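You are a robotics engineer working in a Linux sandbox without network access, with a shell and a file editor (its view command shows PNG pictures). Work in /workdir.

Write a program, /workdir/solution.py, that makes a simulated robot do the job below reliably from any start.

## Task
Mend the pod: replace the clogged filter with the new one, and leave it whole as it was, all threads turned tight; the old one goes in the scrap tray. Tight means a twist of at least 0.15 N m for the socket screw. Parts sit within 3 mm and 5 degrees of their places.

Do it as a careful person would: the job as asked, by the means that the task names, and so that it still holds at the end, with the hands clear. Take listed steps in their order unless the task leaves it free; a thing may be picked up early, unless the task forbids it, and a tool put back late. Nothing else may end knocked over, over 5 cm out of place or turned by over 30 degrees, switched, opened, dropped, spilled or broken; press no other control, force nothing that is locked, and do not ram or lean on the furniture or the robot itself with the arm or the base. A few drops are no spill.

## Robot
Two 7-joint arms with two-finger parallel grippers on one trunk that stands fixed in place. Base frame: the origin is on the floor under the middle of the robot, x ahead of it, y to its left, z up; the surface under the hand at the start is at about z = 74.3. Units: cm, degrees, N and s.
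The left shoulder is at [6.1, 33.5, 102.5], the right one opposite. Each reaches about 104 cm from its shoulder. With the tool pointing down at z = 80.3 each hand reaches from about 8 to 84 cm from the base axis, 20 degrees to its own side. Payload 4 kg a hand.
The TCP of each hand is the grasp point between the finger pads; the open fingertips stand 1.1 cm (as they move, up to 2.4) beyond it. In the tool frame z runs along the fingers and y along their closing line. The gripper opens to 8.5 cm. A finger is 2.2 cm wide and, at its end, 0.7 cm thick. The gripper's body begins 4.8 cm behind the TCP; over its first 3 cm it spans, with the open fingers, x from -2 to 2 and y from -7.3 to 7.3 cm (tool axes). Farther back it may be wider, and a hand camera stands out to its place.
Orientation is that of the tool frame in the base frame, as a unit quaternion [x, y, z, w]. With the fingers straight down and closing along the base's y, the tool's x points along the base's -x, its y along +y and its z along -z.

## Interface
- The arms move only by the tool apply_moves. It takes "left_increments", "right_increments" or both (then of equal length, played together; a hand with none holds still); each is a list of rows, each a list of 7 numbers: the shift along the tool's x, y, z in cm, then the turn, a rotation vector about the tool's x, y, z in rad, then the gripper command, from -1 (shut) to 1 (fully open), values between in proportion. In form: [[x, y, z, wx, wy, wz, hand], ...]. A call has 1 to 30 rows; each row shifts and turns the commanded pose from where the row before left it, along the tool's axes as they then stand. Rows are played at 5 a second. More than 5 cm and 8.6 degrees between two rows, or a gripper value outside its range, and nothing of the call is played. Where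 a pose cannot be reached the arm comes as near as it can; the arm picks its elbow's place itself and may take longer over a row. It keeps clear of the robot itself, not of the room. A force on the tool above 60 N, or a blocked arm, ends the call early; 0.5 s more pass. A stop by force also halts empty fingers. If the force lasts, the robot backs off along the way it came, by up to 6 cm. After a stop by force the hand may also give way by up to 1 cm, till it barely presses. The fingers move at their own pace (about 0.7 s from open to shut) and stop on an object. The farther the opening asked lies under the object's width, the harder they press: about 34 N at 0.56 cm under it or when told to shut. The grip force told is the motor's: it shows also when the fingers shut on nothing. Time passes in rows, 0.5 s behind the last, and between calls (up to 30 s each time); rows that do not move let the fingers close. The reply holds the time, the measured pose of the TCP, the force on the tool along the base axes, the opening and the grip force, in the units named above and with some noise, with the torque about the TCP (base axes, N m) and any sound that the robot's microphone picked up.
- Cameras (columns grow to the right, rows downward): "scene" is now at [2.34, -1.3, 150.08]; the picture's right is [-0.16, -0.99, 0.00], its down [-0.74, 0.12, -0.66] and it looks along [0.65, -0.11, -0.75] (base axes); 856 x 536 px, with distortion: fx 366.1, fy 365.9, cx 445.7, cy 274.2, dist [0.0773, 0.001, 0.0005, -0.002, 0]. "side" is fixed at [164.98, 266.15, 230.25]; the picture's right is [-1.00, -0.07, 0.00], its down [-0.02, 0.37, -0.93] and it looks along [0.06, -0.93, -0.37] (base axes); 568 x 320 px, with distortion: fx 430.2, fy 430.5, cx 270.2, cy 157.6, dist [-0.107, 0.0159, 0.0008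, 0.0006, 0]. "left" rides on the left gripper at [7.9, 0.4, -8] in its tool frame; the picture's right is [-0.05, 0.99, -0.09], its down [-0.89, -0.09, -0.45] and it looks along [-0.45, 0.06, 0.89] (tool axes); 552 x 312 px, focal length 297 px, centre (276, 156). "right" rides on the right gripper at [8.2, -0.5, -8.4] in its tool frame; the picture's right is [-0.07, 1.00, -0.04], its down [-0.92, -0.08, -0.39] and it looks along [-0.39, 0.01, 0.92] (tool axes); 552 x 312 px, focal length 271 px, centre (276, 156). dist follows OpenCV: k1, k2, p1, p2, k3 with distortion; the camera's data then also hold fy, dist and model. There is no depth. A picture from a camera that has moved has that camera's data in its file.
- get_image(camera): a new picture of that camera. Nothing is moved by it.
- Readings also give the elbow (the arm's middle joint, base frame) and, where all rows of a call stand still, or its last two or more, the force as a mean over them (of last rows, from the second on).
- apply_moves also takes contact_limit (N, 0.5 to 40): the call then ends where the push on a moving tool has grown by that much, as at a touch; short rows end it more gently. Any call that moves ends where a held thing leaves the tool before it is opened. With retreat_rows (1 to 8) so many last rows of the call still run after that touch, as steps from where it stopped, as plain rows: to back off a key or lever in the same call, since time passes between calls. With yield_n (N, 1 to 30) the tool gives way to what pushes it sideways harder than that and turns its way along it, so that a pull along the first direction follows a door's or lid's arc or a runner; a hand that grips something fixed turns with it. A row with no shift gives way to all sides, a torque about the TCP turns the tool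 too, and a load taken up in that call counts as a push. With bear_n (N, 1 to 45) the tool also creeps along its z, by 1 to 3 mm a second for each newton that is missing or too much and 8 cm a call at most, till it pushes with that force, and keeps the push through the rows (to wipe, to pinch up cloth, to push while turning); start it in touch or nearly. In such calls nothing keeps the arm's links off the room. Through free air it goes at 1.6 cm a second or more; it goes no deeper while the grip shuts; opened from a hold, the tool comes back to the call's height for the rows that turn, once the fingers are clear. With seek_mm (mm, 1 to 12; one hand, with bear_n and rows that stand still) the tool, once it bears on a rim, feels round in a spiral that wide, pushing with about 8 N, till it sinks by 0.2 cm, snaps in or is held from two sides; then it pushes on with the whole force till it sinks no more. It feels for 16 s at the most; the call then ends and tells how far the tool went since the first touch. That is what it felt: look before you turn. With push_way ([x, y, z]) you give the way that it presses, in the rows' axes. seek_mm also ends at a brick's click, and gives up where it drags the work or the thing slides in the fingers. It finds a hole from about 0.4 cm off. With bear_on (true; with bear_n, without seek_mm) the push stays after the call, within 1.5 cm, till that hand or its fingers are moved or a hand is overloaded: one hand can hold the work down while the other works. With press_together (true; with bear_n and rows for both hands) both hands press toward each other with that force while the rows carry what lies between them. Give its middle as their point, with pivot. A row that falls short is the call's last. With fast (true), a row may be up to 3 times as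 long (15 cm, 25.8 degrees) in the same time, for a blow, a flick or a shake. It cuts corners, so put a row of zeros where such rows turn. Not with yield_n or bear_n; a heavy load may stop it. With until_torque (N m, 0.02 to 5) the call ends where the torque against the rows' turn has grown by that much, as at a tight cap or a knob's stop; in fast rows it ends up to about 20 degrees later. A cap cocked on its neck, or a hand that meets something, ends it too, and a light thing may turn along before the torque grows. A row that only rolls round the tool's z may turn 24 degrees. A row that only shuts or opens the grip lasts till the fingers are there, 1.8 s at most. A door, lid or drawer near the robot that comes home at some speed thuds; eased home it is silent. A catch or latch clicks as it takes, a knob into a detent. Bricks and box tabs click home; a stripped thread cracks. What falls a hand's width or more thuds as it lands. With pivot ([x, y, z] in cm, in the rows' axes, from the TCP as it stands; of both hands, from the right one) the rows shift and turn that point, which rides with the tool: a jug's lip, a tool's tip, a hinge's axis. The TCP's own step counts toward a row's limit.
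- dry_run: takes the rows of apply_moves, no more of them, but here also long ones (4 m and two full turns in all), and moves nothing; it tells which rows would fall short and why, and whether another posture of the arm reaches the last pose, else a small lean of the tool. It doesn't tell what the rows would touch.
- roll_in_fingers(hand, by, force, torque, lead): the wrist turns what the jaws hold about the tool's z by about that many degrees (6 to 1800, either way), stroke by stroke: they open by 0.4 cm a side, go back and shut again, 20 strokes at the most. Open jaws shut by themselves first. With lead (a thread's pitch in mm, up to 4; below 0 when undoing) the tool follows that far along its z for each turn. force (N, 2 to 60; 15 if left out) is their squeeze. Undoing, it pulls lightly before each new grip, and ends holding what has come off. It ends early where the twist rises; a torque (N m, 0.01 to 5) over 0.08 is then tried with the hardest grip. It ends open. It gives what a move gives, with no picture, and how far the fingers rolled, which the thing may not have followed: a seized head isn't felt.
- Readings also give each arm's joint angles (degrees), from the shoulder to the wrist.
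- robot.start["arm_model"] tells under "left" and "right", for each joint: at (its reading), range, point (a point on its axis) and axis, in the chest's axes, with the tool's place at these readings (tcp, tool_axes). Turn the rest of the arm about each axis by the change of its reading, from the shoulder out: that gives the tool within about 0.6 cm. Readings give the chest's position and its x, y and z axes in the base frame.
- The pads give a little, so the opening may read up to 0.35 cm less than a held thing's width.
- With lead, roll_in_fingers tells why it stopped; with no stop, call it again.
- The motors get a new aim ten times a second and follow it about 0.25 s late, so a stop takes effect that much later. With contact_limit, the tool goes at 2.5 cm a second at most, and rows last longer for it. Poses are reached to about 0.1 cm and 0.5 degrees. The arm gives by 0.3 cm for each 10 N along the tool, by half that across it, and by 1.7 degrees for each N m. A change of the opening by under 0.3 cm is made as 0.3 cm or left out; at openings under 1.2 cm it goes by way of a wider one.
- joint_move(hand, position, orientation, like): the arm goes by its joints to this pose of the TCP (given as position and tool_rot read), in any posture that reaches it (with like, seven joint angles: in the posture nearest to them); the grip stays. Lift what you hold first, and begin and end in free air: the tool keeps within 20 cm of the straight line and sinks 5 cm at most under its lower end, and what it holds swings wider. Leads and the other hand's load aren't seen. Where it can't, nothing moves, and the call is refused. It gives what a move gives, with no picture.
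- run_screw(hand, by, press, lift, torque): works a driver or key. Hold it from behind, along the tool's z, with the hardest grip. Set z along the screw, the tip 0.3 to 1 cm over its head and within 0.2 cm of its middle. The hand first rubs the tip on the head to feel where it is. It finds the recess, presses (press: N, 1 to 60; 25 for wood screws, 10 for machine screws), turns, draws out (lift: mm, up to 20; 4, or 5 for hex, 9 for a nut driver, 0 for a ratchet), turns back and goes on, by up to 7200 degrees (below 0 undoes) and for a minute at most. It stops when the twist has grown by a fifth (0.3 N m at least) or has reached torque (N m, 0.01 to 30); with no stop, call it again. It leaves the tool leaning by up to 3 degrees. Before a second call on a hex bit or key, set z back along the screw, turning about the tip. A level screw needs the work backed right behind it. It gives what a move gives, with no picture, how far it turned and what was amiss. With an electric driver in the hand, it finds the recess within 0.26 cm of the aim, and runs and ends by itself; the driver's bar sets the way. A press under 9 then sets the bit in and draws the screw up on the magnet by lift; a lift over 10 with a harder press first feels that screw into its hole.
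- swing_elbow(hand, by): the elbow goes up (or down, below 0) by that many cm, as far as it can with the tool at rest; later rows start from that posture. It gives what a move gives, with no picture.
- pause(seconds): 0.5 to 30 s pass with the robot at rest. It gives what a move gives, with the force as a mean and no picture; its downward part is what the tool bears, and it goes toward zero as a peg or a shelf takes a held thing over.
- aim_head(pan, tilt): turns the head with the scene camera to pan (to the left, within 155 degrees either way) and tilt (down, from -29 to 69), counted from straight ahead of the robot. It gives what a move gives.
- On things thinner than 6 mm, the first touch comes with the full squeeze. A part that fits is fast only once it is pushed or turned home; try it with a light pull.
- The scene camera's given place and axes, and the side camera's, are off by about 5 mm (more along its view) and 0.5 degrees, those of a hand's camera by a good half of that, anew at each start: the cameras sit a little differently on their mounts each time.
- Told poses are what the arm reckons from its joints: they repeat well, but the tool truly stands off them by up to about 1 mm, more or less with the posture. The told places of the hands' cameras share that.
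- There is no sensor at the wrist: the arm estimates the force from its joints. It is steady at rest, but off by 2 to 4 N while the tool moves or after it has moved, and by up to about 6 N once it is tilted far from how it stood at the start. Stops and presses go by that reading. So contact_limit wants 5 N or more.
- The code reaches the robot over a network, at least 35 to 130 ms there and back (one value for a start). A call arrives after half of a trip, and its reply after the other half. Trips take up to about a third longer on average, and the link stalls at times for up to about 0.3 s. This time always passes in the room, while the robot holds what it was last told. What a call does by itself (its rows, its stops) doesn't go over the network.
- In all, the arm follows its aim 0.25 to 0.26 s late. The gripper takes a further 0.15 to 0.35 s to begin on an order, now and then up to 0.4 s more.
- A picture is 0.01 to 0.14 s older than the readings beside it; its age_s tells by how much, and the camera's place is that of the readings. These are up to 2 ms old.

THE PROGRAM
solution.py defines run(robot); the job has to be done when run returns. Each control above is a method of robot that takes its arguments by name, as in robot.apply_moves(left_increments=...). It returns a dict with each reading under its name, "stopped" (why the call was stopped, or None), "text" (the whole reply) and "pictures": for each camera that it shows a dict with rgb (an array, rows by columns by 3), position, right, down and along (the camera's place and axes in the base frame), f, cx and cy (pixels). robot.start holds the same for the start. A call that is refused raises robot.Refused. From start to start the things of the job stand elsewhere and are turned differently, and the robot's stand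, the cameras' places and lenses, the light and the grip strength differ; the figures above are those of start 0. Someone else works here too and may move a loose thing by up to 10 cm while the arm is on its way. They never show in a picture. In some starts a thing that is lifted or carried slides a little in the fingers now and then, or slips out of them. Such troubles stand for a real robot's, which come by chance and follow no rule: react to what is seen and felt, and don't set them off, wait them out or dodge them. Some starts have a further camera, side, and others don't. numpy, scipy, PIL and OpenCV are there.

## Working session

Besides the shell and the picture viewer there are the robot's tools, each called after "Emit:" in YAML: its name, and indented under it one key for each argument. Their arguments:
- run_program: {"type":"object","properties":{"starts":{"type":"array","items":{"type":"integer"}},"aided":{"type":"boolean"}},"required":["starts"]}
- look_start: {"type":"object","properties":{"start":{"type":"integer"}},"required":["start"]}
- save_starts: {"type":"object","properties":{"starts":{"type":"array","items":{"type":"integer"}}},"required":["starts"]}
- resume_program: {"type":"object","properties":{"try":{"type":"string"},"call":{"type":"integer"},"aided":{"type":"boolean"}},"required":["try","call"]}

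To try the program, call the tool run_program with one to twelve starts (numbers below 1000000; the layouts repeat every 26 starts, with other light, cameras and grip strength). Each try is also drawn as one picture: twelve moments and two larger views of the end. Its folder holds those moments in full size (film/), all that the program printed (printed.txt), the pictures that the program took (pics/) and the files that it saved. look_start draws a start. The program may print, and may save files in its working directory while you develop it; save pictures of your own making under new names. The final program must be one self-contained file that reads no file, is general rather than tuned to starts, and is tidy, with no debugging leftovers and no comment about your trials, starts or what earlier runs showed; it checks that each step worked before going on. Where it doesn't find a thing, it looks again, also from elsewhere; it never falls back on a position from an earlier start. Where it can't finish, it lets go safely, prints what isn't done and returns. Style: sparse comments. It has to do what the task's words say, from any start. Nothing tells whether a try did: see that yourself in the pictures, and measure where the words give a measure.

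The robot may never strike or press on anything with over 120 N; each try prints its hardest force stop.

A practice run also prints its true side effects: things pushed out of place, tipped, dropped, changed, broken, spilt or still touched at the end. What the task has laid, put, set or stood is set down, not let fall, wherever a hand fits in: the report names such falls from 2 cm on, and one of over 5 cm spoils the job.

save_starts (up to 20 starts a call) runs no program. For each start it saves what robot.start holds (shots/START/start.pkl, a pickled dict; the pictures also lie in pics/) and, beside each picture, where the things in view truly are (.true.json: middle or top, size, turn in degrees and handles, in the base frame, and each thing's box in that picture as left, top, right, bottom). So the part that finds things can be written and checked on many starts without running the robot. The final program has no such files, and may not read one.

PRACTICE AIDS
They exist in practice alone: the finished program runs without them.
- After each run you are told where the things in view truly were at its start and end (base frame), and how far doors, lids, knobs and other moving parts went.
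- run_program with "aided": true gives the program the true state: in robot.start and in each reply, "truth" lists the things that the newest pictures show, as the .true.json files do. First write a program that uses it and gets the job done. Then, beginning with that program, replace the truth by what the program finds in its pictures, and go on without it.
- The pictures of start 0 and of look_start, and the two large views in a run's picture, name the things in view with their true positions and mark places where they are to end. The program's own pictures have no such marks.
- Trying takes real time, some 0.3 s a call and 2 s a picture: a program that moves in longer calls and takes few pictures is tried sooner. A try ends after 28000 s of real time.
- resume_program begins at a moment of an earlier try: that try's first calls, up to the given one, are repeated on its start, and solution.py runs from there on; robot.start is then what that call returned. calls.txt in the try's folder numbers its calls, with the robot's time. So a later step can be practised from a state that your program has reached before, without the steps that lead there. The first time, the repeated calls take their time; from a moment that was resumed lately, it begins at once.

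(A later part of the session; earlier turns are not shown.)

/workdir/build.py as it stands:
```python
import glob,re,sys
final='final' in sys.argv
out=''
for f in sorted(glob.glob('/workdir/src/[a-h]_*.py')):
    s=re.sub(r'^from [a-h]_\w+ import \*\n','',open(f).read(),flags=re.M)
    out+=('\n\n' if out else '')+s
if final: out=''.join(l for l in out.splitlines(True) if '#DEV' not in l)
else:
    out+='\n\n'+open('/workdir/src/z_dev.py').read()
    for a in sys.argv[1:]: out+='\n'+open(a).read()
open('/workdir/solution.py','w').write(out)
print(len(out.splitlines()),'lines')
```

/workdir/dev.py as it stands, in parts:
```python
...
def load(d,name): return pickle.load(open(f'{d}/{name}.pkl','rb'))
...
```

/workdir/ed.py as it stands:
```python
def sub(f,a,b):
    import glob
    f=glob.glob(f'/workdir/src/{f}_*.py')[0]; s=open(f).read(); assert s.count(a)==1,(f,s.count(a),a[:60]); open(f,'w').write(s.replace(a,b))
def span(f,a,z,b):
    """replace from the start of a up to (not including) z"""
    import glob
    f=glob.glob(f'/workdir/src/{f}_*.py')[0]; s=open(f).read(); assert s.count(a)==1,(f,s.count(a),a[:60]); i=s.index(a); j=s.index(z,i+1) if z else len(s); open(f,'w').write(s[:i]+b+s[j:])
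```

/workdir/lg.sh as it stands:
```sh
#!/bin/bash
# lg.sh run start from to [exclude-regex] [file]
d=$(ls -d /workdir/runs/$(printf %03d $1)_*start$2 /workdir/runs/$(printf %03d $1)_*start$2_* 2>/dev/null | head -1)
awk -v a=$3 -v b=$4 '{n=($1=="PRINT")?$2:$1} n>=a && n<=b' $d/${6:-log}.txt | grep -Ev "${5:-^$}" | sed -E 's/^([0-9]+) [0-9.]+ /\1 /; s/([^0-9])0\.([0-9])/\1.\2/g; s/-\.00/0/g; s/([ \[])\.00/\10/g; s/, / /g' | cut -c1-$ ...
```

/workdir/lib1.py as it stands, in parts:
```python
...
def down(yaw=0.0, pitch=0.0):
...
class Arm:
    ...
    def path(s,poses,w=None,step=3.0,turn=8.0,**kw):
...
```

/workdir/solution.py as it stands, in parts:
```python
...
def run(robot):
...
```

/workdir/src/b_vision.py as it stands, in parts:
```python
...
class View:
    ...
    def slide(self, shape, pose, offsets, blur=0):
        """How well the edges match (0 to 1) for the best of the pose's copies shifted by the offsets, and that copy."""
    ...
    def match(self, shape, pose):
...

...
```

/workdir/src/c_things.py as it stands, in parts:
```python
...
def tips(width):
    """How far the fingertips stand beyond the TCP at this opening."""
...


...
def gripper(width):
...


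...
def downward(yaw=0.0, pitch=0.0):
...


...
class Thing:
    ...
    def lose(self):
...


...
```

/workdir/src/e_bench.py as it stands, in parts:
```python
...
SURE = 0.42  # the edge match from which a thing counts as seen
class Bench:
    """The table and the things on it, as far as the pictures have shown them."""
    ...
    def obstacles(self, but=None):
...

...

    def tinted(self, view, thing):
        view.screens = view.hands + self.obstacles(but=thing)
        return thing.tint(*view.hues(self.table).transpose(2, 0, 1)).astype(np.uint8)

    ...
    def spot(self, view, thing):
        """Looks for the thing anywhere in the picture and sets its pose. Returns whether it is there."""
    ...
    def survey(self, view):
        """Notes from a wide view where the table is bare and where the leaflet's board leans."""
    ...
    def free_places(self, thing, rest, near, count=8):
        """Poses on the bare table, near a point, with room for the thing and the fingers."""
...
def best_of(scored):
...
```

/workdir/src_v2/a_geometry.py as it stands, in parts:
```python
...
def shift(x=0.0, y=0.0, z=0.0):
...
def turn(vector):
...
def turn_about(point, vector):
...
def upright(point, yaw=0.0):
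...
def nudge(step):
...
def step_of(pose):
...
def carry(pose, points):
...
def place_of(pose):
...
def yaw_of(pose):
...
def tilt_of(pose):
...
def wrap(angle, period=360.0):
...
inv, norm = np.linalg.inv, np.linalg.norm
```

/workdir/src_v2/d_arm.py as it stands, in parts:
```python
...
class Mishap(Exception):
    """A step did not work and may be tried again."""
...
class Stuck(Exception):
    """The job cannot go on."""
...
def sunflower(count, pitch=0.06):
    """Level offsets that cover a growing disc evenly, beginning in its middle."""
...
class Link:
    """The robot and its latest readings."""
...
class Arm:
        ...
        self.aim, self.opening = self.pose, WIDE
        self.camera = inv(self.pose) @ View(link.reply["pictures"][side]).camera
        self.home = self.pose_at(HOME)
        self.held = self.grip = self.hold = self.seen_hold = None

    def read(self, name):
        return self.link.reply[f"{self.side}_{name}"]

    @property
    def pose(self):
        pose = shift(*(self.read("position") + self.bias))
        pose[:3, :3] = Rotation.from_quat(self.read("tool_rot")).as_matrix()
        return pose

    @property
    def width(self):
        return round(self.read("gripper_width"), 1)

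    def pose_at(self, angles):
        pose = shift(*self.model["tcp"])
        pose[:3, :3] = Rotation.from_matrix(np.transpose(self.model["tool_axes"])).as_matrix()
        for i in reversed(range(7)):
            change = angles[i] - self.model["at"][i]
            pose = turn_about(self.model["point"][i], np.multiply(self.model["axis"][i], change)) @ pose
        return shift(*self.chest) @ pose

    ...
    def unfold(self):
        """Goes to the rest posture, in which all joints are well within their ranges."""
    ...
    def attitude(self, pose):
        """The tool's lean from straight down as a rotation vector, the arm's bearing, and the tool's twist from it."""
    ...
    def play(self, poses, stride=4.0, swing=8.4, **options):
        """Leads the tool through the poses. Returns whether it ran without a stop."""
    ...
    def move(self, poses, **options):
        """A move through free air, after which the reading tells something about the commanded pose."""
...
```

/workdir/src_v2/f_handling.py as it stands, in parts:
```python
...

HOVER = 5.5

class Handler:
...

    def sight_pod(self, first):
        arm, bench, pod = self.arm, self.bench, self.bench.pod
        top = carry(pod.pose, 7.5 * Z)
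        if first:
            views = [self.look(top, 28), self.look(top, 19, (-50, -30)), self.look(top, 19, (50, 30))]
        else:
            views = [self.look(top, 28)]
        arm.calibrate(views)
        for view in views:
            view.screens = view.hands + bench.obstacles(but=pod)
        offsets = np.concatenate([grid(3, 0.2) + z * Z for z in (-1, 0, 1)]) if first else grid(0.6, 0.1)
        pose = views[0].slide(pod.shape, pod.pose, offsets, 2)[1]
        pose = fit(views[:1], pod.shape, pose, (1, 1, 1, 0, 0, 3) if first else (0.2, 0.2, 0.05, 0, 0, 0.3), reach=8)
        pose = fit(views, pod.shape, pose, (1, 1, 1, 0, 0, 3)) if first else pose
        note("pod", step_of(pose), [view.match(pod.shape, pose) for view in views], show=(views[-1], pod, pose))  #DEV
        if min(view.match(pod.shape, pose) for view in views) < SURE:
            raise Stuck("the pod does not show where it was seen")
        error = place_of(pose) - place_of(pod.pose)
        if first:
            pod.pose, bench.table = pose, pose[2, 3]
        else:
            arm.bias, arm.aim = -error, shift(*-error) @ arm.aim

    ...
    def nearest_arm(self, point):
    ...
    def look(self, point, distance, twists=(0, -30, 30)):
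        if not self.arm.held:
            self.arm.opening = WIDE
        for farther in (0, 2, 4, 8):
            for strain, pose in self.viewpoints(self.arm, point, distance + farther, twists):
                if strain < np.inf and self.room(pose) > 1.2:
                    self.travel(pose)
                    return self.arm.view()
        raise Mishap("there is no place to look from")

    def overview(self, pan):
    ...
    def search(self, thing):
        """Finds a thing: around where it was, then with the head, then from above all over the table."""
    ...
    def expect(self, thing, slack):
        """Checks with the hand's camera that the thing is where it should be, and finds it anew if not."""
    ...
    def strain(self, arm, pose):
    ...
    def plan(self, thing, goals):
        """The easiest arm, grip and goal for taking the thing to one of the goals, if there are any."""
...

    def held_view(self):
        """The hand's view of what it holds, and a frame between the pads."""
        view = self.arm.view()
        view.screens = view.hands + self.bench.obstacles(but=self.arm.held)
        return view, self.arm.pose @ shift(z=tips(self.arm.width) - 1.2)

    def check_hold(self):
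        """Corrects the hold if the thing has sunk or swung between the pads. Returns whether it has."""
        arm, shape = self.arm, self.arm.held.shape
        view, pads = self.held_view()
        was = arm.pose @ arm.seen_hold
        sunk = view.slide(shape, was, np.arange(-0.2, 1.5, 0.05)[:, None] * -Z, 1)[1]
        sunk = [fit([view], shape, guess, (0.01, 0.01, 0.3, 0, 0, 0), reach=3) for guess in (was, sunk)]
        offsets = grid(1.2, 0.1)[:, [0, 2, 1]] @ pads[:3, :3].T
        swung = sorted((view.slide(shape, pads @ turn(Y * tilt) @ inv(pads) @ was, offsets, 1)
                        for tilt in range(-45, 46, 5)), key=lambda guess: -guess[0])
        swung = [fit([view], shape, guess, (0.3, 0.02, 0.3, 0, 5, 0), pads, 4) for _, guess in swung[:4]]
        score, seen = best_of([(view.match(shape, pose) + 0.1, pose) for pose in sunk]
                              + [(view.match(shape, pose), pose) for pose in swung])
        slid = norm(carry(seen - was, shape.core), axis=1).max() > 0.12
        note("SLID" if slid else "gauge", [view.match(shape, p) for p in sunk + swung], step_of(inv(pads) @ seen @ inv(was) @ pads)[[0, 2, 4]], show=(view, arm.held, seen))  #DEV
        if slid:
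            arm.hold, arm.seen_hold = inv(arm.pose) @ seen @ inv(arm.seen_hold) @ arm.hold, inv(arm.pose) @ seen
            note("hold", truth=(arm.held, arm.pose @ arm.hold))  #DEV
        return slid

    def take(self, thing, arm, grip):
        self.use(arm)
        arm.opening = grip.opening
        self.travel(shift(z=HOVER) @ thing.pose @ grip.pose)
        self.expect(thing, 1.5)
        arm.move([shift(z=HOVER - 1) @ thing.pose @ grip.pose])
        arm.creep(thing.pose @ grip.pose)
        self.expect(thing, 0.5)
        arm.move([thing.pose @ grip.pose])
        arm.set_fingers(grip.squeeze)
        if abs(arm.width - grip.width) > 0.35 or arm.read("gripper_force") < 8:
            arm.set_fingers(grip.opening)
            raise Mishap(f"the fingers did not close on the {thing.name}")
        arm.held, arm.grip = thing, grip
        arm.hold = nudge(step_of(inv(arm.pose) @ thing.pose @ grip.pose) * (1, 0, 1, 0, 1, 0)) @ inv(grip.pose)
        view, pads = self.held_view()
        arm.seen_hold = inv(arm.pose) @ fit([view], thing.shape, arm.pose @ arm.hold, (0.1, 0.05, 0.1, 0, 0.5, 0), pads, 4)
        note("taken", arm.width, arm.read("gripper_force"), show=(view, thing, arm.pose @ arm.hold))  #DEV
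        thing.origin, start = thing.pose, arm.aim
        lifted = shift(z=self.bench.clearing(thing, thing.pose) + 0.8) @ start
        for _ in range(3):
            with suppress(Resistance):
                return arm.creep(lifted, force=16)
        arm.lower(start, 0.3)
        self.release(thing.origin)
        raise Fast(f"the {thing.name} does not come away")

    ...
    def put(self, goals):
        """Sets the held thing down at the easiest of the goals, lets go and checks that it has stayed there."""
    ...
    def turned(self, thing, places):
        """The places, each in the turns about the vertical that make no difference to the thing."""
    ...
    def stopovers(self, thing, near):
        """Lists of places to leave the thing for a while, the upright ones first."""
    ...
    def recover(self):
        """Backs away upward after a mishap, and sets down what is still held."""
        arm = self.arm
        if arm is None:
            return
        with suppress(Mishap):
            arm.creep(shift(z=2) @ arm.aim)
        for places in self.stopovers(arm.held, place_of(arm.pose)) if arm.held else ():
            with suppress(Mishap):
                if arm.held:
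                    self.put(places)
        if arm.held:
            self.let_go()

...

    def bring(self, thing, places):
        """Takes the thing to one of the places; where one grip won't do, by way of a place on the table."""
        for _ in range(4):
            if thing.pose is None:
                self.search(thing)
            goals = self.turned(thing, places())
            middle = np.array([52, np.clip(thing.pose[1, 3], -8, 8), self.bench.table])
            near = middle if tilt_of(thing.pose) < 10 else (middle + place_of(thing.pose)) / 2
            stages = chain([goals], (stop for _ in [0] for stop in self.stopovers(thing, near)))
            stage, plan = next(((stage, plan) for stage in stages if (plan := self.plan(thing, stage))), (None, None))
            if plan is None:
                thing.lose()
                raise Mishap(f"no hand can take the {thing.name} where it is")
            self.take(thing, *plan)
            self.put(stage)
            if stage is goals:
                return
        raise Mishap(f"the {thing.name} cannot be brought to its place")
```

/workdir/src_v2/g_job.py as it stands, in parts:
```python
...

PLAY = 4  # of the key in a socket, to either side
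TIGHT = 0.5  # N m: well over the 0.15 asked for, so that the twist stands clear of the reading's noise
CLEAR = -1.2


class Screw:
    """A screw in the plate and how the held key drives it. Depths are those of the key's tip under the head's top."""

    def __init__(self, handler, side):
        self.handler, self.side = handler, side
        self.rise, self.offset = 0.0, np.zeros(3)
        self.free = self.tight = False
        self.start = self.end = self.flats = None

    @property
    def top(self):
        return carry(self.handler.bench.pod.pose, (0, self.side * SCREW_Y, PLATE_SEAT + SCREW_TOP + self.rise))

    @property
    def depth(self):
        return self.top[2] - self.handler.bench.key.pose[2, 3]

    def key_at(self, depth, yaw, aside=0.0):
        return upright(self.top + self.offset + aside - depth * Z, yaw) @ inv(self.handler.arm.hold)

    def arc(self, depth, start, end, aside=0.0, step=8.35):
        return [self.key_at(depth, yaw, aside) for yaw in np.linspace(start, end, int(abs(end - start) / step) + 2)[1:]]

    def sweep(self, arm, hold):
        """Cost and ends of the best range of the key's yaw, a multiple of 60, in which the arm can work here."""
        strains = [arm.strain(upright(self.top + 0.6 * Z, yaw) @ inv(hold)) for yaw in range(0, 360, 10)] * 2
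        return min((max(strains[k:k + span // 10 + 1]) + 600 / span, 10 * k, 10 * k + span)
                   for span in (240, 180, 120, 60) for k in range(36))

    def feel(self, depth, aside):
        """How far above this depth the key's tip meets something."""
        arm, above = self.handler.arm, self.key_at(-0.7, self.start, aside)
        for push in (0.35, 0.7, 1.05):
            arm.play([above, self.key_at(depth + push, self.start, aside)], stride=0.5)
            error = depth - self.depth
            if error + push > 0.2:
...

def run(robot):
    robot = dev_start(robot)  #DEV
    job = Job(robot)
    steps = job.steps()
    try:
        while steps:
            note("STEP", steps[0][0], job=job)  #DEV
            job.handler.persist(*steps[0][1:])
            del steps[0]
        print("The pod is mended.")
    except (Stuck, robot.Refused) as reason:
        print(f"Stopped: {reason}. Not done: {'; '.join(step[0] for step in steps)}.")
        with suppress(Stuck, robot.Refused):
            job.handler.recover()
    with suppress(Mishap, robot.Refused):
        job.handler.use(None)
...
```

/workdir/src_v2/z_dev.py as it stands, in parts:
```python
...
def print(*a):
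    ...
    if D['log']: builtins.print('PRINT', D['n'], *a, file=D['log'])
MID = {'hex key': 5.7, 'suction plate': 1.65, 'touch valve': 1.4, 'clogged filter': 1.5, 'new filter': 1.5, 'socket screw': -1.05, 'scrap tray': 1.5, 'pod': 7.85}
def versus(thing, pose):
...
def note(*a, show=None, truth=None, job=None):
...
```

```bash
cd /workdir && python3 - <<'EOF'
from ed import *
span('f','HOVER = 5.5','    def sight_pod','''HOVER = 3.5


class Handler:
    """Works with one arm while the other one rests or watches."""

    def __init__(self, robot):
        self.link, self.bench = Link(robot), Bench()
        self.arms = [Arm(self.link, side) for side in ("left", "right")]
        self.arm = self.watcher = None

    def room(self, arm, pose):
        hand = gripper(max(arm.width, arm.opening))
        others = [(gripper(other.width), other.pose) for other in self.arms if other is not arm]
        room = min(self.bench.room(hand, pose, arm.held), gap(hand, pose, others))
        return min(room, self.bench.room(arm.held.shape, pose @ arm.hold, arm.held)) if arm.held else room

    def travel(self, arm, goal):
        """Goes to the pose in a line that is drawn in to the arm's reach and rises over what is in the way."""
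        ends = []
        for pose in (arm.aim, goal):
            lean, bearing, twist = arm.attitude(pose)
            ends.append(np.r_[place_of(pose), lean, bearing + twist])
        change = ends[1] - ends[0]
        poses, lifts = [], []
        for state in np.linspace(*ends, int(max(norm(change[:3]) / 3, norm(change[3:]) / 8)) + 2):
            pose, lift = nudge(state[:6]) @ downward(state[6]), 0
            margin = min(2.0, *(0.4 + norm(state - end) / 4 for end in ends))
            while lift < 30 and self.room(arm, shift(z=lift) @ pose) < margin:
                lift += 1
            poses.append(pose)
            lifts.append(lift)
        for i, pose in enumerate(poses):
            pose = shift(z=max(lift - 2 * max(0, abs(i - k) - 1) for k, lift in enumerate(lifts))) @ pose
            wrist = arm.wrist(pose)
            poses[i] = shift(*wrist * (1, 1, 0) * min(0, arm.reach / norm(wrist) - 1)) @ pose
        arm.move(poses + [goal], stride=4.5)

    def rest(self, arm):
        if arm:
            arm.opening = WIDE
            self.travel(arm, arm.home)

    def use(self, arm):
        """Makes this the working arm (or none)."""
        if arm is not self.arm:
            self.rest(self.arm)
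            self.arm = arm

    def watch(self, point, way, sweep):
        """Points the other arm's camera at the point, about along way and clear of the working hand's sweep."""
        arm = next(other for other in self.arms if other is not self.arm)
        options = []
        for aside, dip, roll, distance in product((0, -15, 15, -30, 30, -45, 45), (25, 35, 45), AROUND, (24, 29)):
            for heading in np.degrees(np.arctan2(way[1], way[0])) + aside + np.array([0, 180]):
                pose = upright(point, heading) @ turn(Y * (90 + dip)) @ turn(Z * roll) @ shift(0, 2.5, -distance)
                pose = pose @ inv(arm.camera)
                options.append((arm.strain(pose) / 2 + (aside / 20) ** 2 + (dip / 22) ** 2 + distance / 4, pose))
        swept = [(gripper(self.arm.width), pose) for pose in sweep]
        for cost, pose in sorted(options, key=lambda option: option[0]):
            if cost < np.inf and self.room(arm, pose) > 2.5 and gap(gripper(WIDE), pose, swept) > 4:
                note("watch", cost, arm.attitude(pose), (pose @ arm.camera)[:3, 2], way)  #DEV
                self.watcher = arm
                return self.travel(arm, pose)
        raise Mishap("there is no place to watch from")

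    def dismiss(self):
        self.rest(self.watcher)
        self.watcher = None

''')
s=open('src/f_handling.py').read()
s=s.replace('self.room(pose) > 1.2:\n                    self.travel(pose)','self.room(self.arm, pose) > 1.2:\n                    self.travel(self.arm, pose)')
s=s.replace('self.travel(shift(','self.travel(arm, shift(')
open('src/f_handling.py','w').write(s)
sub('f','''        for places in self.stopovers(arm.held''','''        with suppress(Mishap):
            self.dismiss()
        for places in self.stopovers(arm.held''')
sub('f','''        score, seen = best_of([(view.match(shape, pose) + 0.1, pose) for pose in sunk]''','''        score, seen = best_of([(view.match(shape, pose) + 0.1, pose) for pose in sunk]''')
span('f','    def bring(',None,'''    def stages(self, thing, goals):
        yield from goals
        middle = np.array([52, np.clip(thing.pose[1, 3], -8, 8), self.bench.table])
        yield from self.stopovers(thing, middle if tilt_of(thing.pose) < 10 else (middle + place_of(thing.pose)) / 2)

    def bring(self, thing, *choices):
        """Takes the thing to a place of the first choice within reach, if need be by way of a place on the table."""
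        goals = [self.turned(thing, places) for places in choices]
        for _ in range(4):
            if thing.pose is None:
                self.search(thing)
            for stage in self.stages(thing, goals):
                if plan := self.plan(thing, stage):
                    break
            else:
                thing.lose()
                raise Mishap(f"no hand can take the {thing.name} where it is")
            self.take(thing, *plan)
            self.put(stage)
            if any(stage is places for places in goals):
                return
        raise Mishap(f"the {thing.name} cannot be brought to its place")
''')
span('g','PLAY = 4','def run(robot)','''PLAY = 4  # of the key in a socket, to either side
TIGHT = 0.5  # N m: well over the 0.15 asked for, so that the twist stands clear of the reading's noise
CLEAR = -1.6
UNDO, TIGHTEN = 1, -1


class Thread:
    """A screw's place in the pod, and how the held key drives it there. Depths are the key's, under the head's top."""

    def __init__(self, handler, screw, side):
        self.handler, self.screw, self.side = handler, screw, side
        self.turns, self.tight = 0.0, False  # turns out from tight
        self.start = self.end = self.flats = None
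        self.offset = np.zeros(3)

    def seat_at(self, rise):
        return self.handler.bench.pod.pose @ shift(0, self.side * SCREW_Y, PLATE_SEAT - THREAD + rise)

    @property
    def mouth(self):
        return self.seat_at(THREAD)

    @property
    def filled(self):
        return tilt_of(self.screw.pose) < 10 and norm(place_of(self.screw.pose - self.mouth)) < THREAD + 0.2

    @property
    def rise(self):
        return np.clip(self.turns * LEAD, 0, THREAD)

    @property
    def top(self):
        return carry(self.seat_at(self.rise), SCREW_TOP * Z)

    @property
    def depth(self):
        return self.top[2] - self.handler.bench.key.pose[2, 3]

    def key_at(self, depth, yaw, aside=0.0):
        return upright(self.top + self.offset + aside - depth * Z, yaw) @ inv(self.handler.arm.hold)

    def arc(self, depth, start, end, aside=0.0, step=8.35):
        return [self.key_at(depth, yaw, aside) for yaw in np.linspace(start, end, int(abs(end - start) / step) + 2)[1:]]

    def sweep(self, arm, hold):
        """Cost and ends of the best range of the key's yaw, a multiple of 60, in which the arm can work here."""
        strains = [arm.strain(upright(self.top + 0.8 * Z, yaw) @ inv(hold)) for yaw in range(0, 360, 10)] * 2
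        return min((max(strains[k:k + span // 10 + 1]) + 600 / span, 10 * k, 10 * k + span)
                   for span in (240, 180, 120, 60) for k in range(36))

    def approach(self, way):
        """Brings the key over the screw, and the other hand's camera to where it sees the key from the side."""
        handler, arm = self.handler, self.handler.arm
        cost, *ends = self.sweep(arm, arm.hold)
        if cost == np.inf:
            raise Mishap("the key cannot be turned as it is held")
        self.start, self.end = ends[::way]
        self.offset = np.zeros(3)
        handler.travel(arm, self.key_at(CLEAR - 0.4, self.start))
        handler.watch(self.top + 5 * Z, arm.aim[:3, 1], self.arc(CLEAR, ends[0] - 30, ends[1] + 10, step=20))
        self.gauge(arm)

    def gauge(self, *more_arms):
        """Corrects the hold by where the pictures show the key in relation to the pod."""
        arm, bench = self.handler.arm, self.handler.bench
        views = [other.view() for other in (self.handler.watcher, *more_arms)]
        views[0].hands.append((gripper(arm.width), arm.pose))
        for view in views:
            bench.register(view)
        pads, was = arm.pads, arm.pose @ arm.hold
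        sunk = np.arange(-0.3, 1.6, 0.06)[:, None] * -Z
        guess = best_of(views[0].slide(KEY, pads @ turn(Y * tilt) @ inv(pads) @ was, sunk, 1)
                        for tilt in np.arange(-8, 8.1, 0.5))[1]
        seen = fit(views, KEY, guess, (0.2, 0.2 * bool(more_arms), 0.3, 0, 2, 0), pads, 3)
        note("gauge", [v.match(KEY, seen) for v in views], step_of(inv(was) @ seen)[[0, 1, 2, 4]], show=(views[0], bench.key, seen))  #DEV
        if views[0].match(KEY, seen) < SURE:
            raise Mishap("the key does not show in the fingers")
        arm.hold = inv(arm.pose) @ seen
        change = arm.grip.pose @ arm.hold
        if change[2, 3] < -1 or tilt_of(change) > 6:
            raise Mishap("the key has shifted in the fingers")

    def seat(self, way):
        """Pecks at the head, turning a little, until the key drops into the socket. Returns the key's yaw."""
        arm = self.handler.arm
        for k, aside in enumerate(chain(sunflower(0 if self.flats is None else 5), sunflower(30))):
            if self.flats is not None and k < 5:
                middle = self.start + wrap(self.flats - self.start - 20 * way, 60) + 20 * way
                first, last = middle - 8 * way, middle + 8 * way
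            else:
                first, last = self.start - 3 * way, self.start + 63 * way
            self.swing(self.key_at(CLEAR, first, aside))
            self.gauge()
            arm.move([self.key_at(-0.3, first, aside)])
            lag = (place_of(arm.pose) - place_of(self.key_at(-0.3, first, aside)))  #DEV
            arm.play([self.key_at(SOCKET + 0.05, first, aside), *self.arc(SOCKET + 0.05, first, last, aside)],
                     stride=0.5, until_torque=1.0)
            note("peck", k, last - first, self.depth, aside[:2], lag[:2], (place_of(arm.pose) - place_of(arm.aim))[:2])  #DEV
            if self.depth > 0.6 * SOCKET:
                self.offset = self.offset + aside
                return last
            self.draw_out(last - PLAY * way)
        raise Mishap("the key does not go into the socket")

    def swing(self, pose):
        """Turns the lifted key about its shaft to that pose, by the way that the wrist allows."""
        arm = self.handler.arm
        angle = arm.attitude(pose)[2] - arm.attitude(arm.aim)[2]
        angle += wrap(yaw_of(pose @ arm.hold) - yaw_of(arm.aim @ arm.hold) - angle)
        tip = place_of(pose @ arm.hold)
        arm.move([turn_about(tip, Z * back) @ pose for back in np.linspace(-angle, 0, int(abs(angle) / 15) + 2)[1:]],
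                 swing=16, stride=8, fast=True)

    def draw_out(self, yaw):
        for twist in (0, 5, -5, 10, -10):
            self.handler.arm.play([self.key_at(self.depth, yaw + twist), self.key_at(CLEAR, yaw + twist)], stride=0.7)
            if self.depth < CLEAR + 0.4:
                return
        raise Mishap("the key jams in the socket")

    def finish_stroke(self, yaw):
        self.draw_out(self.end)
        self.flats, self.turns = self.end, self.turns + (self.end - yaw) / 360
        self.screw.pose = self.seat_at(self.rise)

    @property
    def free(self):
        return self.turns > THREAD / LEAD + 0.1

    def undo(self):
        """Turns the screw out of its thread. It stays standing in its hole in the plate."""
        self.approach(UNDO)
        while not self.free:
            yaw = self.seat(UNDO)
            if not self.handler.arm.play(self.arc(SOCKET + 0.05, yaw, self.end + PLAY), until_torque=2.0):
                raise Mishap("the key could not be turned")
            note("stroke", self.depth, self.turns, self.handler.arm.read("contact_force"), self.handler.arm.read("ft_torque"))  #DEV
            self.finish_stroke(yaw)

    def wind(self, yaw):
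        """One stroke that tightens, in small steps. Returns whether the screw held against the key."""
        arm = self.handler.arm
        idle = [arm.read("ft_torque")[2]]
        for step in np.array_split(np.arange(self.end - PLAY, yaw, 8)[::-1], (yaw - self.end + 20) // 16):
            arm.play([self.key_at(SOCKET + 0.2, angle) for angle in step])
            loaded = arm.read("ft_torque")[2]
            if loaded - np.clip(np.median(idle), -0.3, 0.2) > TIGHT:
                arm.play([self.key_at(SOCKET + 0.2, step[-1] + PLAY + 2)])
                note("eased", loaded, arm.read("ft_torque")[2], idle, self.depth, self.turns + (step[-1] - yaw) / 360)  #DEV
                if loaded - arm.read("ft_torque")[2] > TIGHT - 0.15:
                    self.turns = (self.rise + SOCKET - self.depth) / LEAD
                    self.draw_out(step[-1] + PLAY + 2)
                    return True
            idle.append(loaded)
        note("wind", self.depth, self.turns, min(idle), max(idle))  #DEV
        self.finish_stroke(yaw)
        return False

    def tighten(self):
        """Turns the screw in until it holds against the key, by whose height its head must then be down."""
        self.approach(TIGHTEN)
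        while not self.wind(self.seat(TIGHTEN)):
            if self.turns < -3:
                raise Stuck("a screw does not take hold")
        if self.rise > THREAD / 2:
            raise Mishap("a screw holds before its head is down")
        self.tight, self.screw.pose = True, self.seat_at(0)


# ---------------------------------------------------------------- the job

class Job:
    def __init__(self, robot):
        self.handler = Handler(robot)
        self.bench = self.handler.bench
        self.threads = [Thread(self.handler, screw, side) for screw, side in zip(self.bench.screws, (1, -1))]

    def on_pod(self, z):
        return self.bench.pod.pose @ shift(z=z)

    def find_things(self):
        handler, bench = self.handler, self.bench
        for arm in handler.arms:
            arm.unfold()
        if not any(bench.spot(handler.overview(pan), bench.pod) for pan in (8, -20, 35)):
            raise Stuck("the pod is nowhere to be seen")
        nearest = handler.nearest_arm(place_of(bench.pod.pose))
        for arm in sorted(handler.arms, key=lambda arm: arm is not nearest):
            handler.use(arm)
            handler.sight_pod(arm is nearest)
        view = handler.overview(0.7 * bench.pod.pose[1, 3])
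        bench.pod.shape = BODY
        for thing, z in ((bench.old, FILTER_SEAT), (bench.valve, VALVE_SEAT), (bench.plate, PLATE_SEAT)):
            thing.pose = self.on_pod(z)
        for thread in self.threads:
            thread.screw.pose = thread.seat_at(0)
        missing = [thing for thing in (bench.key, bench.rack, bench.tray) if not bench.spot(view, thing)]
        bench.survey(view)
        bench.spot(view, bench.new)
        bench.new.lose()
        for thing in missing + [bench.new]:
            handler.search(thing)

    def find_key_home(self):
        handler, rack, key = self.handler, self.bench.rack, self.bench.key
        for thing in (rack, key):
            if thing.pose is None:
                handler.search(thing)
        handler.use(handler.nearest_arm(place_of(rack.pose)))
        for distance, slack in ((26, 3), (19, 0.5)):
            handler.look(carry(rack.pose, RACK_TOP * Z), distance)
            handler.expect(rack, slack)
            key.home = min((rack.pose @ shift(0, y, RACK_FLOOR) for y in RACK_HOLES),
                           key=lambda hole: norm(place_of(hole - key.pose)))
            key.pose = upright(place_of(key.home), yaw_of(key.pose))
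        handler.expect(key, 1)
        key.home = upright(place_of(key.home), yaw_of(key.pose))

    def take_key(self, threads):
        handler, key = self.handler, self.bench.key
        cost, arm, grip = min(((handler.strain(arm, shift(z=2) @ key.pose @ grip.pose)
                                + sum(thread.sweep(arm, inv(grip.pose))[0] for thread in threads), arm, grip)
                               for arm, grip in product(handler.arms, KEY_GRIPS)), key=lambda option: option[0])
        if cost == np.inf:
            raise Stuck("no arm reaches both the key and the screws")
        note("key plan", cost, arm.attitude(key.pose @ grip.pose))  #DEV
        handler.take(key, arm, grip)

    def drive(self, threads, action):
        handler, key = self.handler, self.bench.key
        if key.pose is None or tilt_of(key.pose) > 10:
            handler.bring(key, [key.home])
        if threads:
            self.take_key(threads)
            for thread in threads:
                action(thread)
                handler.dismiss()
            handler.arm.hold = handler.arm.seen_hold
            handler.put([key.home])

    def on_table(self, thing):
        return self.bench.free_places(thing, np.eye(4), place_of(self.bench.pod.pose))

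    def take_out_screws(self):
        handler, bench = self.handler, self.bench
        for screw in bench.screws:
            if screw.pose is None:
                handler.search(screw)
        self.drive([thread for thread in self.threads if thread.filled and not thread.free], Thread.undo)
        holes = [bench.rack.pose @ shift(0, y, RACK_TOP - SHANK) for y in RACK_HOLES]
        holes.sort(key=lambda hole: norm(place_of(hole - bench.key.home)))
        for thread, hole in zip(self.threads, holes[1:]):
            if gap(SCREW, thread.screw.pose, [(PLATE, bench.plate.pose)]) < 1:
                thread.turns -= 1  # it gets another turn should it not come away
                handler.bring(thread.screw, [hole], self.on_table(thread.screw))

    def set_aside(self, thing):
        self.handler.bring(thing, self.on_table(thing))

    def scrap(self):
        handler, tray = self.handler, self.bench.tray
        tray.lose()
        handler.search(tray)
        handler.bring(self.bench.old, [tray.pose @ shift(z=TRAY_FLOOR)])

    def fit_in(self, thing, z):
        self.handler.bring(thing, [self.on_pod(z)])

    def put_in_screw(self, thread):
        self.handler.bring(thread.screw, [thread.mouth])
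        thread.turns, thread.flats = THREAD / LEAD, None

    def tighten_screws(self):
        self.drive([thread for thread in self.threads if not thread.tight], Thread.tighten)

    def steps(self):
        bench = self.bench
        return [("find the parts", self.find_things),
                ("find the key's place", self.find_key_home),
                ("take out the screws", self.take_out_screws),
                ("take off the suction plate", self.set_aside, bench.plate),
                ("take off the touch valve", self.set_aside, bench.valve),
                ("put the clogged filter in the scrap tray", self.scrap),
                ("fit the new filter", self.fit_in, bench.new, FILTER_SEAT),
                ("fit the touch valve", self.fit_in, bench.valve, VALVE_SEAT),
                ("fit the suction plate", self.fit_in, bench.plate, PLATE_SEAT),
                ("put in the first screw", self.put_in_screw, self.threads[0]),
                ("put in the second screw", self.put_in_screw, self.threads[1]),
                ("tighten the screws and put the key back", self.tighten_screws)]


''')
sub('d','''    def pose_at(self''','''    @property
    def pads(self):
        return self.pose @ shift(z=tips(self.width) - 1.2)

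    def pose_at(self''')
span('f','    def held_view','    def check_hold','''    def held_view(self):
        view = self.arm.view()
        view.screens = view.hands + self.bench.obstacles(but=self.arm.held)
        return view

''')
sub('f','''        view, pads = self.held_view()
        was = arm.pose @ arm.seen_hold''','''        view, pads, was = self.held_view(), arm.pads, arm.pose @ arm.seen_hold''')
sub('f','''        view, pads = self.held_view()
        arm.seen_hold''','''        view, pads = self.held_view(), arm.pads
        arm.seen_hold''')
sub('e','''    def tinted(self''','''    def register(self, view):
        """Shifts the view's camera so that the closed pod shows where it is."""
        view.screens = view.hands + [(thing.shape, thing.pose) for thing in (self.key, self.rack, *self.screws)]
        seen = fit([view], CLOSED_POD, self.pod.pose, (0.2, 0.2, 0.03, 0, 0, 0), view.camera, 5)
        note("reg", view.match(CLOSED_POD, seen), place_of(seen - self.pod.pose))  #DEV
        view.camera = self.pod.pose @ inv(seen) @ view.camera
        view.screens = view.hands + self.obstacles(but=self.key)

    def tinted(self''')
sub('z',"'socket screw': -1.05","'socket screw': 1.05")
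EOF
python3 t3.py | tail -8; python3 build.py
```

```text
69.9 -2.7: l 6.2 36 | l 5.9 36 | r 6.1 36 | r 6.1 36 | 
70.6 -9.2: l 6.6 36 | l 6.3 36 | r 6.1 36 | r 5.7 36 | 
71.5 -12: NONE | NONE | r 6.0 36 | r 5.6 36 | 
72 3: l 2.5 0 | l 2.1 0 | r 7.4 36 | r 6.2 36 | 
71 13.7: l 1.5 0 | l 1.1 0 | NONE | NONE | 
71.2 26.5: l 1.7 0 | l 1.2 0 | l 1.7 0 | l 1.1 0 | 
64 23: l 1.8 0 | l 1.2 0 | l 1.7 0 | l 1.2 0 | 
72 30: l 1.8 0 | l 1.2 0 | l 1.7 0 | l 1.2 0 | 
1518 lines
```

Emit:
run_program:
  starts: [10,14,4]
  aided: true

```text
start 10: the program ran to its end; ended at 395 s after 337 calls; force stops 0; side effects: none; picture: runs/027_start10/film.png
truly, at the start (base frame, cm): new filter middle [64.3, 1.4, 75.6], turned 146.0 degrees; suction plate middle [70.6, -9.2, 81.9], turned -98.0 degrees; socket screw middle [71.5, -3.0, 80.8], turned -98.0 degrees; socket screw middle [69.6, -15.5, 80.8], turned -98.0 degrees; scrap tray top [58.1, -42.1, 74.5], turned -119.0 degrees; tee handle hex key middle [74.6, 21.0, 80.4], turned -98.0 degrees; scrap tray middle [58.1, -42.1, 75.6], turned -119.0 degrees
truly, at the end (base frame, cm): new filter middle [64.3, 1.4, 75.6], turned 146.0 degrees; suction plate middle [70.6, -9.2, 81.9], turned -98.0 degrees; socket screw middle [71.5, -3.0, 80.8], turned -98.0 degrees; socket screw middle [69.6, -15.5, 80.8], turned -98.0 degrees; scrap tray top [58.1, -42.1, 74.5], turned -119.0 degrees; scrap tray middle [58.1, -42.1, 75.6], turned -119.0 degrees
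Trying again: there is no place to watch from.
Trying again: there is no place to watch from.
Trying again: there is no place to watch from.
Trying again: there is no place to watch from.
Trying again: there is no place to watch from.
Trying again: there is no place to watch from.
Stopped: there is no place to watch from. Not done: take out the screws; take off the suction plate; take off the touch valve; put the clogged filter in the scrap tray; fit the new filter; fit the touch valve; fit the suction plate; put in the first screw; put in the second screw; tighten the screws and put the key back.
t 395.1 calls 337 cpu 10

start 14: the program ran to its end; ended at 283 s after 214 calls; force stops 0; side effects: none; picture: runs/027_start14/film.png
truly, at the start (base frame, cm): new filter middle [71.8, 25.8, 75.4], turned -16.0 degrees; suction plate middle [64.2, 23.2, 81.7], turned -81.0 degrees; socket screw middle [63.3, 29.5, 80.6], turned -81.0 degrees; socket screw middle [65.2, 17.0, 80.6], turned -81.0 degrees; scrap tray top [73.4, 0.7, 74.3], turned -122.0 degrees; tee handle hex key middle [59.2, 53.3, 80.2], turned -81.0 degrees
truly, at the end (base frame, cm): new filter middle [71.8, 25.8, 75.4], turned -16.0 degrees; suction plate middle [64.2, 23.2, 81.7], turned -81.0 degrees; socket screw middle [63.3, 29.5, 80.6], turned -81.0 degrees; socket screw middle [65.2, 17.0, 80.6], turned -81.0 degrees; scrap tray top [73.4, 0.7, 74.3], turned -122.0 degrees; tee handle hex key middle [59.2, 53.4, 80.2], turned -81.0 degrees
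Trying again: there is no place to watch from.
Trying again: there is no place to watch from.
Trying again: there is no place to watch from.
Trying again: there is no place to watch from.
Trying again: there is no place to watch from.
Trying again: there is no place to watch from.
Stopped: there is no place to watch from. Not done: take out the screws; take off the suction plate; take off the touch valve; put the clogged filter in the scrap tray; fit the new filter; fit the touch valve; fit the suction plate; put in the first screw; put in the second screw; tighten the screws and put the key back.
t 283.4 calls 214 cpu 12

start 4: the program ran to its end; ended at 1062 s after 821 calls; force stops 0; side effects: none; picture: runs/027_start4/film.png
truly, at the start (base frame, cm): new filter middle [53.7, 17.2, 75.6], turned 99.0 degrees; touch valve middle [67.8, 22.1, 82.5], turned -83.0 degrees; suction plate middle [67.8, 22.1, 81.9], turned -83.0 degrees; socket screw middle [67.0, 28.3, 80.8], turned -83.0 degrees; socket screw middle [68.6, 15.8, 80.8], turned -83.0 degrees; scrap tray top [83.6, -0.2, 74.5], turned -8.0 degrees; tee handle hex key middle [63.4, 52.3, 80.4], turned -83.0 degrees
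truly, at the end (base frame, cm): suction plate middle [67.8, 22.1, 81.9], turned -83.0 degrees; socket screw middle [68.6, 15.8, 80.8], turned 89.0 degrees; clogged filter middle [83.6, -0.1, 76.0], turned -96.0 degrees; scrap tray top [83.6, -0.2, 74.5], turned -8.0 degrees; tee handle hex key middle [63.4, 52.3, 80.4], turned -83.0 degrees
Trying again: the socket screw did not go down into its place.
Trying again: the touch valve is not where it should be.
The pod is mended.
t 1062.4 calls 821 cpu 26
```

```bash
cd /workdir && cat > pk.sh <<'EOF'
#!/bin/bash
for d in /workdir/runs/$(printf %03d $1)_*; do echo -n "${d##*start}: "; awk '$3=="peck"{n++} $3=="stroke"||$3=="wind"{printf "%s", (n>9?"("n")":n); n=0} $3=="eased"{printf "%dE ",n;n=0} $3=="SLID"{printf "s"} $3=="watch"{printf " w"} $3=="rim"{printf "r"} $1=="PRINT"{printf "[!%d] ",$2;n=0} $3=="taken"{printf " %s%d:",($4<1.6?"S":$4<2.25?"K":$4<2.6?"V":$4<4?"F":"P"),$5}' $d/log.txt; echo; done
EOF
chmod +x pk.sh; ./pk.sh 27; W=125 ./lg.sh 27 4 30 75 'reply' | cut -d' ' -f2- | sed 's/ yaw [^ ]*//' | head -30; grep -nE 'STEP|PRINT' runs/027_start4/log.txt | cut -d: -f2 | cut -c1-40 | tr '\n' ';'
```

```text
10:  K40:[!35]  K40:[!64] r K41:[!96] srrrrrrrrrrrrrrrrrrrrrrrrrrrrrrr K41:[!208] r K41:[!240]  K41:[!269] srrrrrrrrrrrrrrrrr[!335] [!337] 
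14:  K96:[!35]  K96:[!64]  K96:[!93]  K97:[!122] r K96:[!154] rrrr K96:[!193] [!212] [!214] 
4:  K32: w2111112 w1111111s S18:rrrrrrrrr S17:srrrrrrrrrrrrrrrrrrrrrrrrrrrrrrrrrrrrrrrr[!325]  P19: V18: F19: F20:[!416]  V18: P19: S18:rrrrrr S16: K33: w1111111E  w151111E s[!820] [!821] 
follow hex key .76 [0 0 0 .08 -.11 -.06] ERR [0 -.06 -.06] tilt .5/0 #12
taken 2.20 32.80 ERR [0 0 -.06] tilt .5/0 #13
watch 15.43 [[-3.51 -66.33 0] 73.23 -48.60] [.68 -.18 -.71] [-.87 .50 0]
reg .68 [.10 -.02 .04]
reg .76 [-.01 -.02 -.01]
gauge [.64 .57] [.06 .01 .05 -.21] ERR [-.02 -.06 -.02] tilt .2/1 #14
reg .67 [.09 -.01 .04]
gauge [.65] [-.17 0 .02 1.00] ERR [.02 .03 .05] tilt 1.0/1 #15
peck 0 66 -.05 [0 0] [-.01 -.02] [.15 -.16]
reg .68 [.09 -.01 .03]
gauge [.63] [0 0 -.01 .04] ERR [.04 .02 -.02] tilt .1/1 #16
peck 1 66 .42 [-.04 .04] [-.06 0] [-.04 .04]
stroke .37 0 [-1.00 -.80 7.40] [-.25 -.07 -.01]
reg .68 [.09 0 .03]
gauge [.58] [-.04 0 .05 .23] ERR [-.02 .03 .07] tilt .1/1 #17
peck 0 16.00 .37 [0 0] [.03 -.08] [.03 -.01]
stroke .29 .49 [-1.20 -.20 7.40] [-.32 -.12 .01]
reg .67 [.09 -.01 .04]
gauge [.59] [-.05 0 0 .15] ERR [.01 0 .06] tilt .3/0 #18
peck 0 16.00 .39 [0 0] [.01 -.03] [.01 .01]
stroke .30 1.14 [0 -.70 4.60] [-.17 -.45 -.07]
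reg .67 [.09 -.01 .03]
gauge [.59] [-.03 0 -.04 .14] ERR [.11 -.02 .02] tilt .3/1 #19
peck 0 16.00 .42 [0 0] [-.03 .01] [.03 .02]
stroke .34 1.78 [-1.30 -1.80 2.70] [-.33 -.38 -.02]
reg .67 [.09 -.01 .04]
gauge [.58] [.04 0 .06 -.15] ERR [.01 .04 .01] tilt .3/1 #20
peck 0 16.00 .40 [0 0] [-.02 .03] [.06 -.06]
stroke .30 2.42 [.80 -1.50 7.50] [-.07 .17 .02]
reg .67 [.09 -.01 .04]
0 0 STEP find the parts;18 50.8 STEP find the key's place;25 56.1 STEP take out the screws;PRINT 325 Trying again;335 490.9 STEP take off the suction plat;353 512.2 STEP take off the touch valve;371 531.8 STEP put the clogged filter in;392 565.4 STEP fit the new filter;414 594.6 STEP fit the touch valve;PRINT 416 Trying again;436 617.1 STEP fit the suction plate;462 642.6 STEP put in the first screw;499 677.5 STEP put in the second screw;518 698.5 STEP tighten the screws and pu;PRINT 820 The pod is mended.;PRINT 821 t 1062.4 calls 821 cpu 26;
```

```bash
cd /workdir && W=135 ./lg.sh 27 4 165 335 'reply|reg|rim' | cut -d' ' -f1- | sed 's/ yaw [^ ]*//; s/socket screw/S/' | tail -22; ./lg.sh 27 4 165 260 | grep rim | cut -d' ' -f3- | tr '\n' ';'; echo;  W=135 ./lg.sh 27 4 462 518 'reply|reg' | cut -d' ' -f2- | sed 's/ yaw [^ ]*//; s/socket screw/S/'; ./lg.sh 27 4 518 900 | grep -E 'eased|SLID'
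```

```text
167 taken 1.30 18.30 ERR [-.04 .06 -.01] tilt .1/0 #37
170 gauge [.68 .68 .68 .65 .69 .69] [0 -.02 0] ERR [.01 .06 -.07] tilt .5/0 #38
202 put S [-.15 .11 .22]
206 follow S .74 [-.08 .39 0 0 0 0] ERR [.02 .34 -.41] tilt .0/0 #39
206 plan S left .57 [0 -67.27] [0 -2.12] [64.65 42.79 77.74]
208 follow S .82 [-.03 .09 0 0 0 0] ERR [0 .01 -.01] tilt .0/0 #40
211 follow S .88 [-.01 .03 0 0 0 0] ERR [-.01 .03 -.01] tilt .0/0 #41
214 taken 1.20 17.70 ERR [-.01 .13 -.11] tilt .0/4 #42
217 SLID [.64 .64 .64 .64 .59 .63] [0 .15 0] ERR [-.07 -.04 -.19] tilt .3/0 #43
217 hold ERR [-.07 -.06 -.18] tilt .3/0
219 gauge [.64 .64 .65 .66 .65 .58] [0 -.05 0] ERR [-.13 -.04 -.10] tilt .3/0 #44
PRINT 325 Trying again: the S did not go down into its place.
328 gauge [.60 .60 .69 .67 .62 .64] [0 -.12 0] ERR [.14 0 .01] tilt .2/6 #45
331 put S [0 -.01 -.02]
335 follow S .72 [.09 .22 0 0 0 0] ERR [-.03 .06 -.01] tilt .0/0 #46
335 STEP take off the suction plate
335 plan suction plate left .88 [0 -72.60] [0 -82.60] [48.00 33.00 74.04]
.39 [0 0 0];.36 [-.06 .05 0];.31 [.01 -.11 0];.30 [.08 .10 0];.29 [-.15 -.03 0];.27 [.14 -.09 0];.27 [-.05 .18 0];.25 [-.09 -.18 0];.23 [.20 .07 0];1.21 [0 0 0];.30 [-.06 .05 0];.34 [.01 -.11 0];.35 [.08 .10 0];.37 [-.15 -.03 0];.36 [.14 -.09 0];.34 [-.05 .18 0];.37 [-.09 -.18 0];.35 [.20 .07 0];.33 [-.21 .09 0];.35 [.10 -.21 0];.33 [.07 .24 0];.35 [-.22 -.13 0];.37 [.26 -.06 0];.37 [-.16 .23 0];
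follow suction plate .89 [-.01 -.05 0 0 0 .11] ERR [.03 -.07 -.01] tilt .0/0 #79
STEP put in the first screw
plan S left 1.15 [0 -96.34] [0 -78.26] [67.02 28.36 80.24]
follow S .73 [-.02 -.01 0 0 0 0] ERR [0 .32 -.41] tilt .0/0 #80
follow S .85 [.01 .10 0 0 0 0] ERR [0 .42 -.41] tilt .0/0 #81
taken 1.30 18.50 ERR [-.07 .43 -.51] tilt .0/1 #82
gauge [.70 .70 .67 .67 .70 .71] [0 -.04 0] ERR [-.02 .36 -.40] tilt .1/1 #83
rim .36 [0 0 0]
rim .35 [-.06 .05 0]
rim .34 [.01 -.11 0]
rim .31 [.08 .10 0]
rim .29 [-.15 -.03 0]
rim .26 [.14 -.09 0]
put S [-.04 .20 -.20]
follow S .74 [-.03 .01 0 0 0 0] ERR [-.01 .06 -.01] tilt .0/0 #84
STEP put in the second screw
plan S left .43 [0 .58] [0 -67.27] [68.64 15.82 80.24]
follow S .69 [-.02 -.02 0 0 0 0] ERR [-.01 .05 -.01] tilt .0/0 #85
follow S .75 [-.01 .02 0 0 0 0] ERR [-.02 .04 -.01] tilt .0/0 #86
taken 1.10 16.00 ERR [-.02 .02 -.11] tilt .1/1 #87
gauge [.71 .71 .73 .76 .69 .60] [0 -.01 0] ERR [-.03 .10 -.04] tilt .3/0 #88
put S [-.06 .02 .02]
follow S .80 [-.04 .07 0 0 0 0] ERR [0 .08 -.01] tilt .0/0 #89
STEP tighten the screws and put the key back
key plan 7.40 [[.11 -.11 0] 18.44 -11.05]
656 eased .74 -.04 [.06 .24 .53] .51 .16
798 eased .75 -.05 [-.02 .06 -.01 -.03 -.05 -.03 -.05 -.12 -.11 -.06 -.01 .02 .14 .43] .57 .32
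802 SLID [.28 .67 .68 .68 .60 .59] [0 .88 0] ERR [.03 .03 -.10] yaw 7.5/8.0 tilt .3/1 #112
```

```bash
cd /workdir && cat > t4.py <<'EOF'
import sys,pickle; sys.path.insert(0,'src')
from f_handling import *
np.set_printoptions(precision=1,suppress=True)
class R: start=pickle.load(open('shots/1/start.pkl','rb'))
h=Handler(R); print(h.arms[0].hand,h.arms[0].upper,h.arms[0].fore,h.arms[0].shoulder)
for a,p in((1,(63.3,29.5)),(1,(72,7)),(1,(68,34)),(0,(71.5,-3)),(0,(69.6,-15.5))):
    arm=h.arms[a]; point=np.r_[p,87]; b=np.degrees(np.arctan2(*(point-arm.shoulder)[1::-1]))
    for dip in (25,35,45):
        print(a,p,dip,end=': ')
        for hd in range(-75,76,15):
            c=min((arm.strain(upright(point,b+hd)@turn(Y*(90+dip))@turn(Z*roll)@shift(z=-d)@turn(Y*off)@turn(X*-6)@inv(arm.camera)),roll,d,off) for roll in range(0,360,15) for d in(20,25) for off in(-22,0,22))
            print('   -  ' if c[0]==np.inf else '%4.1f/%d'%c[:2],end=' ')
        print()
EOF
python3 t4.py
```

```text
30.950098545885112 42.090414585746245 31.440195610078508 [  6.   33.  102.5]
1 (63.3, 29.5) 25:  5.1/165  4.3/135  4.2/135  4.2/135  4.4/135  4.3/45  3.6/45  3.0/45  2.6/30  2.4/30  3.3/0 
1 (63.3, 29.5) 35:  3.9/165  3.1/150  3.0/150  2.9/150  3.0/150  3.1/150  2.8/45  2.3/30  1.8/30  1.6/30  2.3/0 
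1 (63.3, 29.5) 45:  3.2/180  2.4/165  2.1/150  2.1/150  2.2/150  2.3/150  2.2/30  1.8/30  1.4/30  1.3/15  1.7/0 
1 (72, 7) 25:  3.6/135  3.6/135  3.6/135  3.6/135  4.0/120  4.2/165  3.2/45  2.6/30  2.3/30  2.1/30  2.0/30 
1 (72, 7) 35:  2.5/150  2.3/135  2.4/135  2.4/150  2.5/150  2.7/150  2.3/45  1.8/30  1.4/30  1.2/30  1.1/30 
1 (72, 7) 45:  1.5/150  1.5/135  1.5/150  1.6/150  1.7/150  1.9/150  1.7/30  1.3/30  0.9/30  0.7/30  0.6/30 
1 (68, 34) 25:    -    4.7/165  4.2/135  4.1/150  4.1/135  4.2/150  3.6/45  3.1/45  2.7/30  2.8/15  7.1/330 
1 (68, 34) 35:    -    3.6/165  3.0/150  2.9/150  3.0/150  3.1/150  2.8/45  2.3/30  2.1/15  2.4/0  5.6/330 
1 (68, 34) 45:    -    3.0/180  2.4/165  2.2/165  2.3/165  2.8/180  2.9/0  2.2/15  2.0/0  2.3/0    -   
0 (71.5, -3) 25:  2.3/150  2.3/150  2.4/150  2.7/150  3.6/120  4.4/0  4.1/60  3.5/30  3.5/30  3.5/30  3.5/45 
0 (71.5, -3) 35:  1.3/150  1.3/150  1.5/150  1.8/150  2.3/150  2.6/30  2.4/30  2.3/30  2.3/30  2.3/30  2.3/45 
0 (71.5, -3) 45:  0.6/150  0.7/150  0.9/150  1.2/150  1.7/150  1.9/30  1.6/30  1.5/30  1.4/30  1.4/30  1.4/30 
0 (69.6, -15.5) 25:  2.5/150  2.4/150  2.6/150  2.9/150  3.5/135  4.5/0  4.4/60  3.7/30  3.8/30  3.8/30  3.9/30 
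0 (69.6, -15.5) 35:  1.6/165  1.5/150  1.7/150  2.0/150  2.5/135  2.8/30  2.6/30  2.5/30  2.5/30  2.6/30  2.8/30 
0 (69.6, -15.5) 45:  0.9/165  0.9/150  1.1/150  1.4/150  1.9/150  2.1/30  1.9/30  1.7/30  1.7/30  1.6/30  1.9/15 
```

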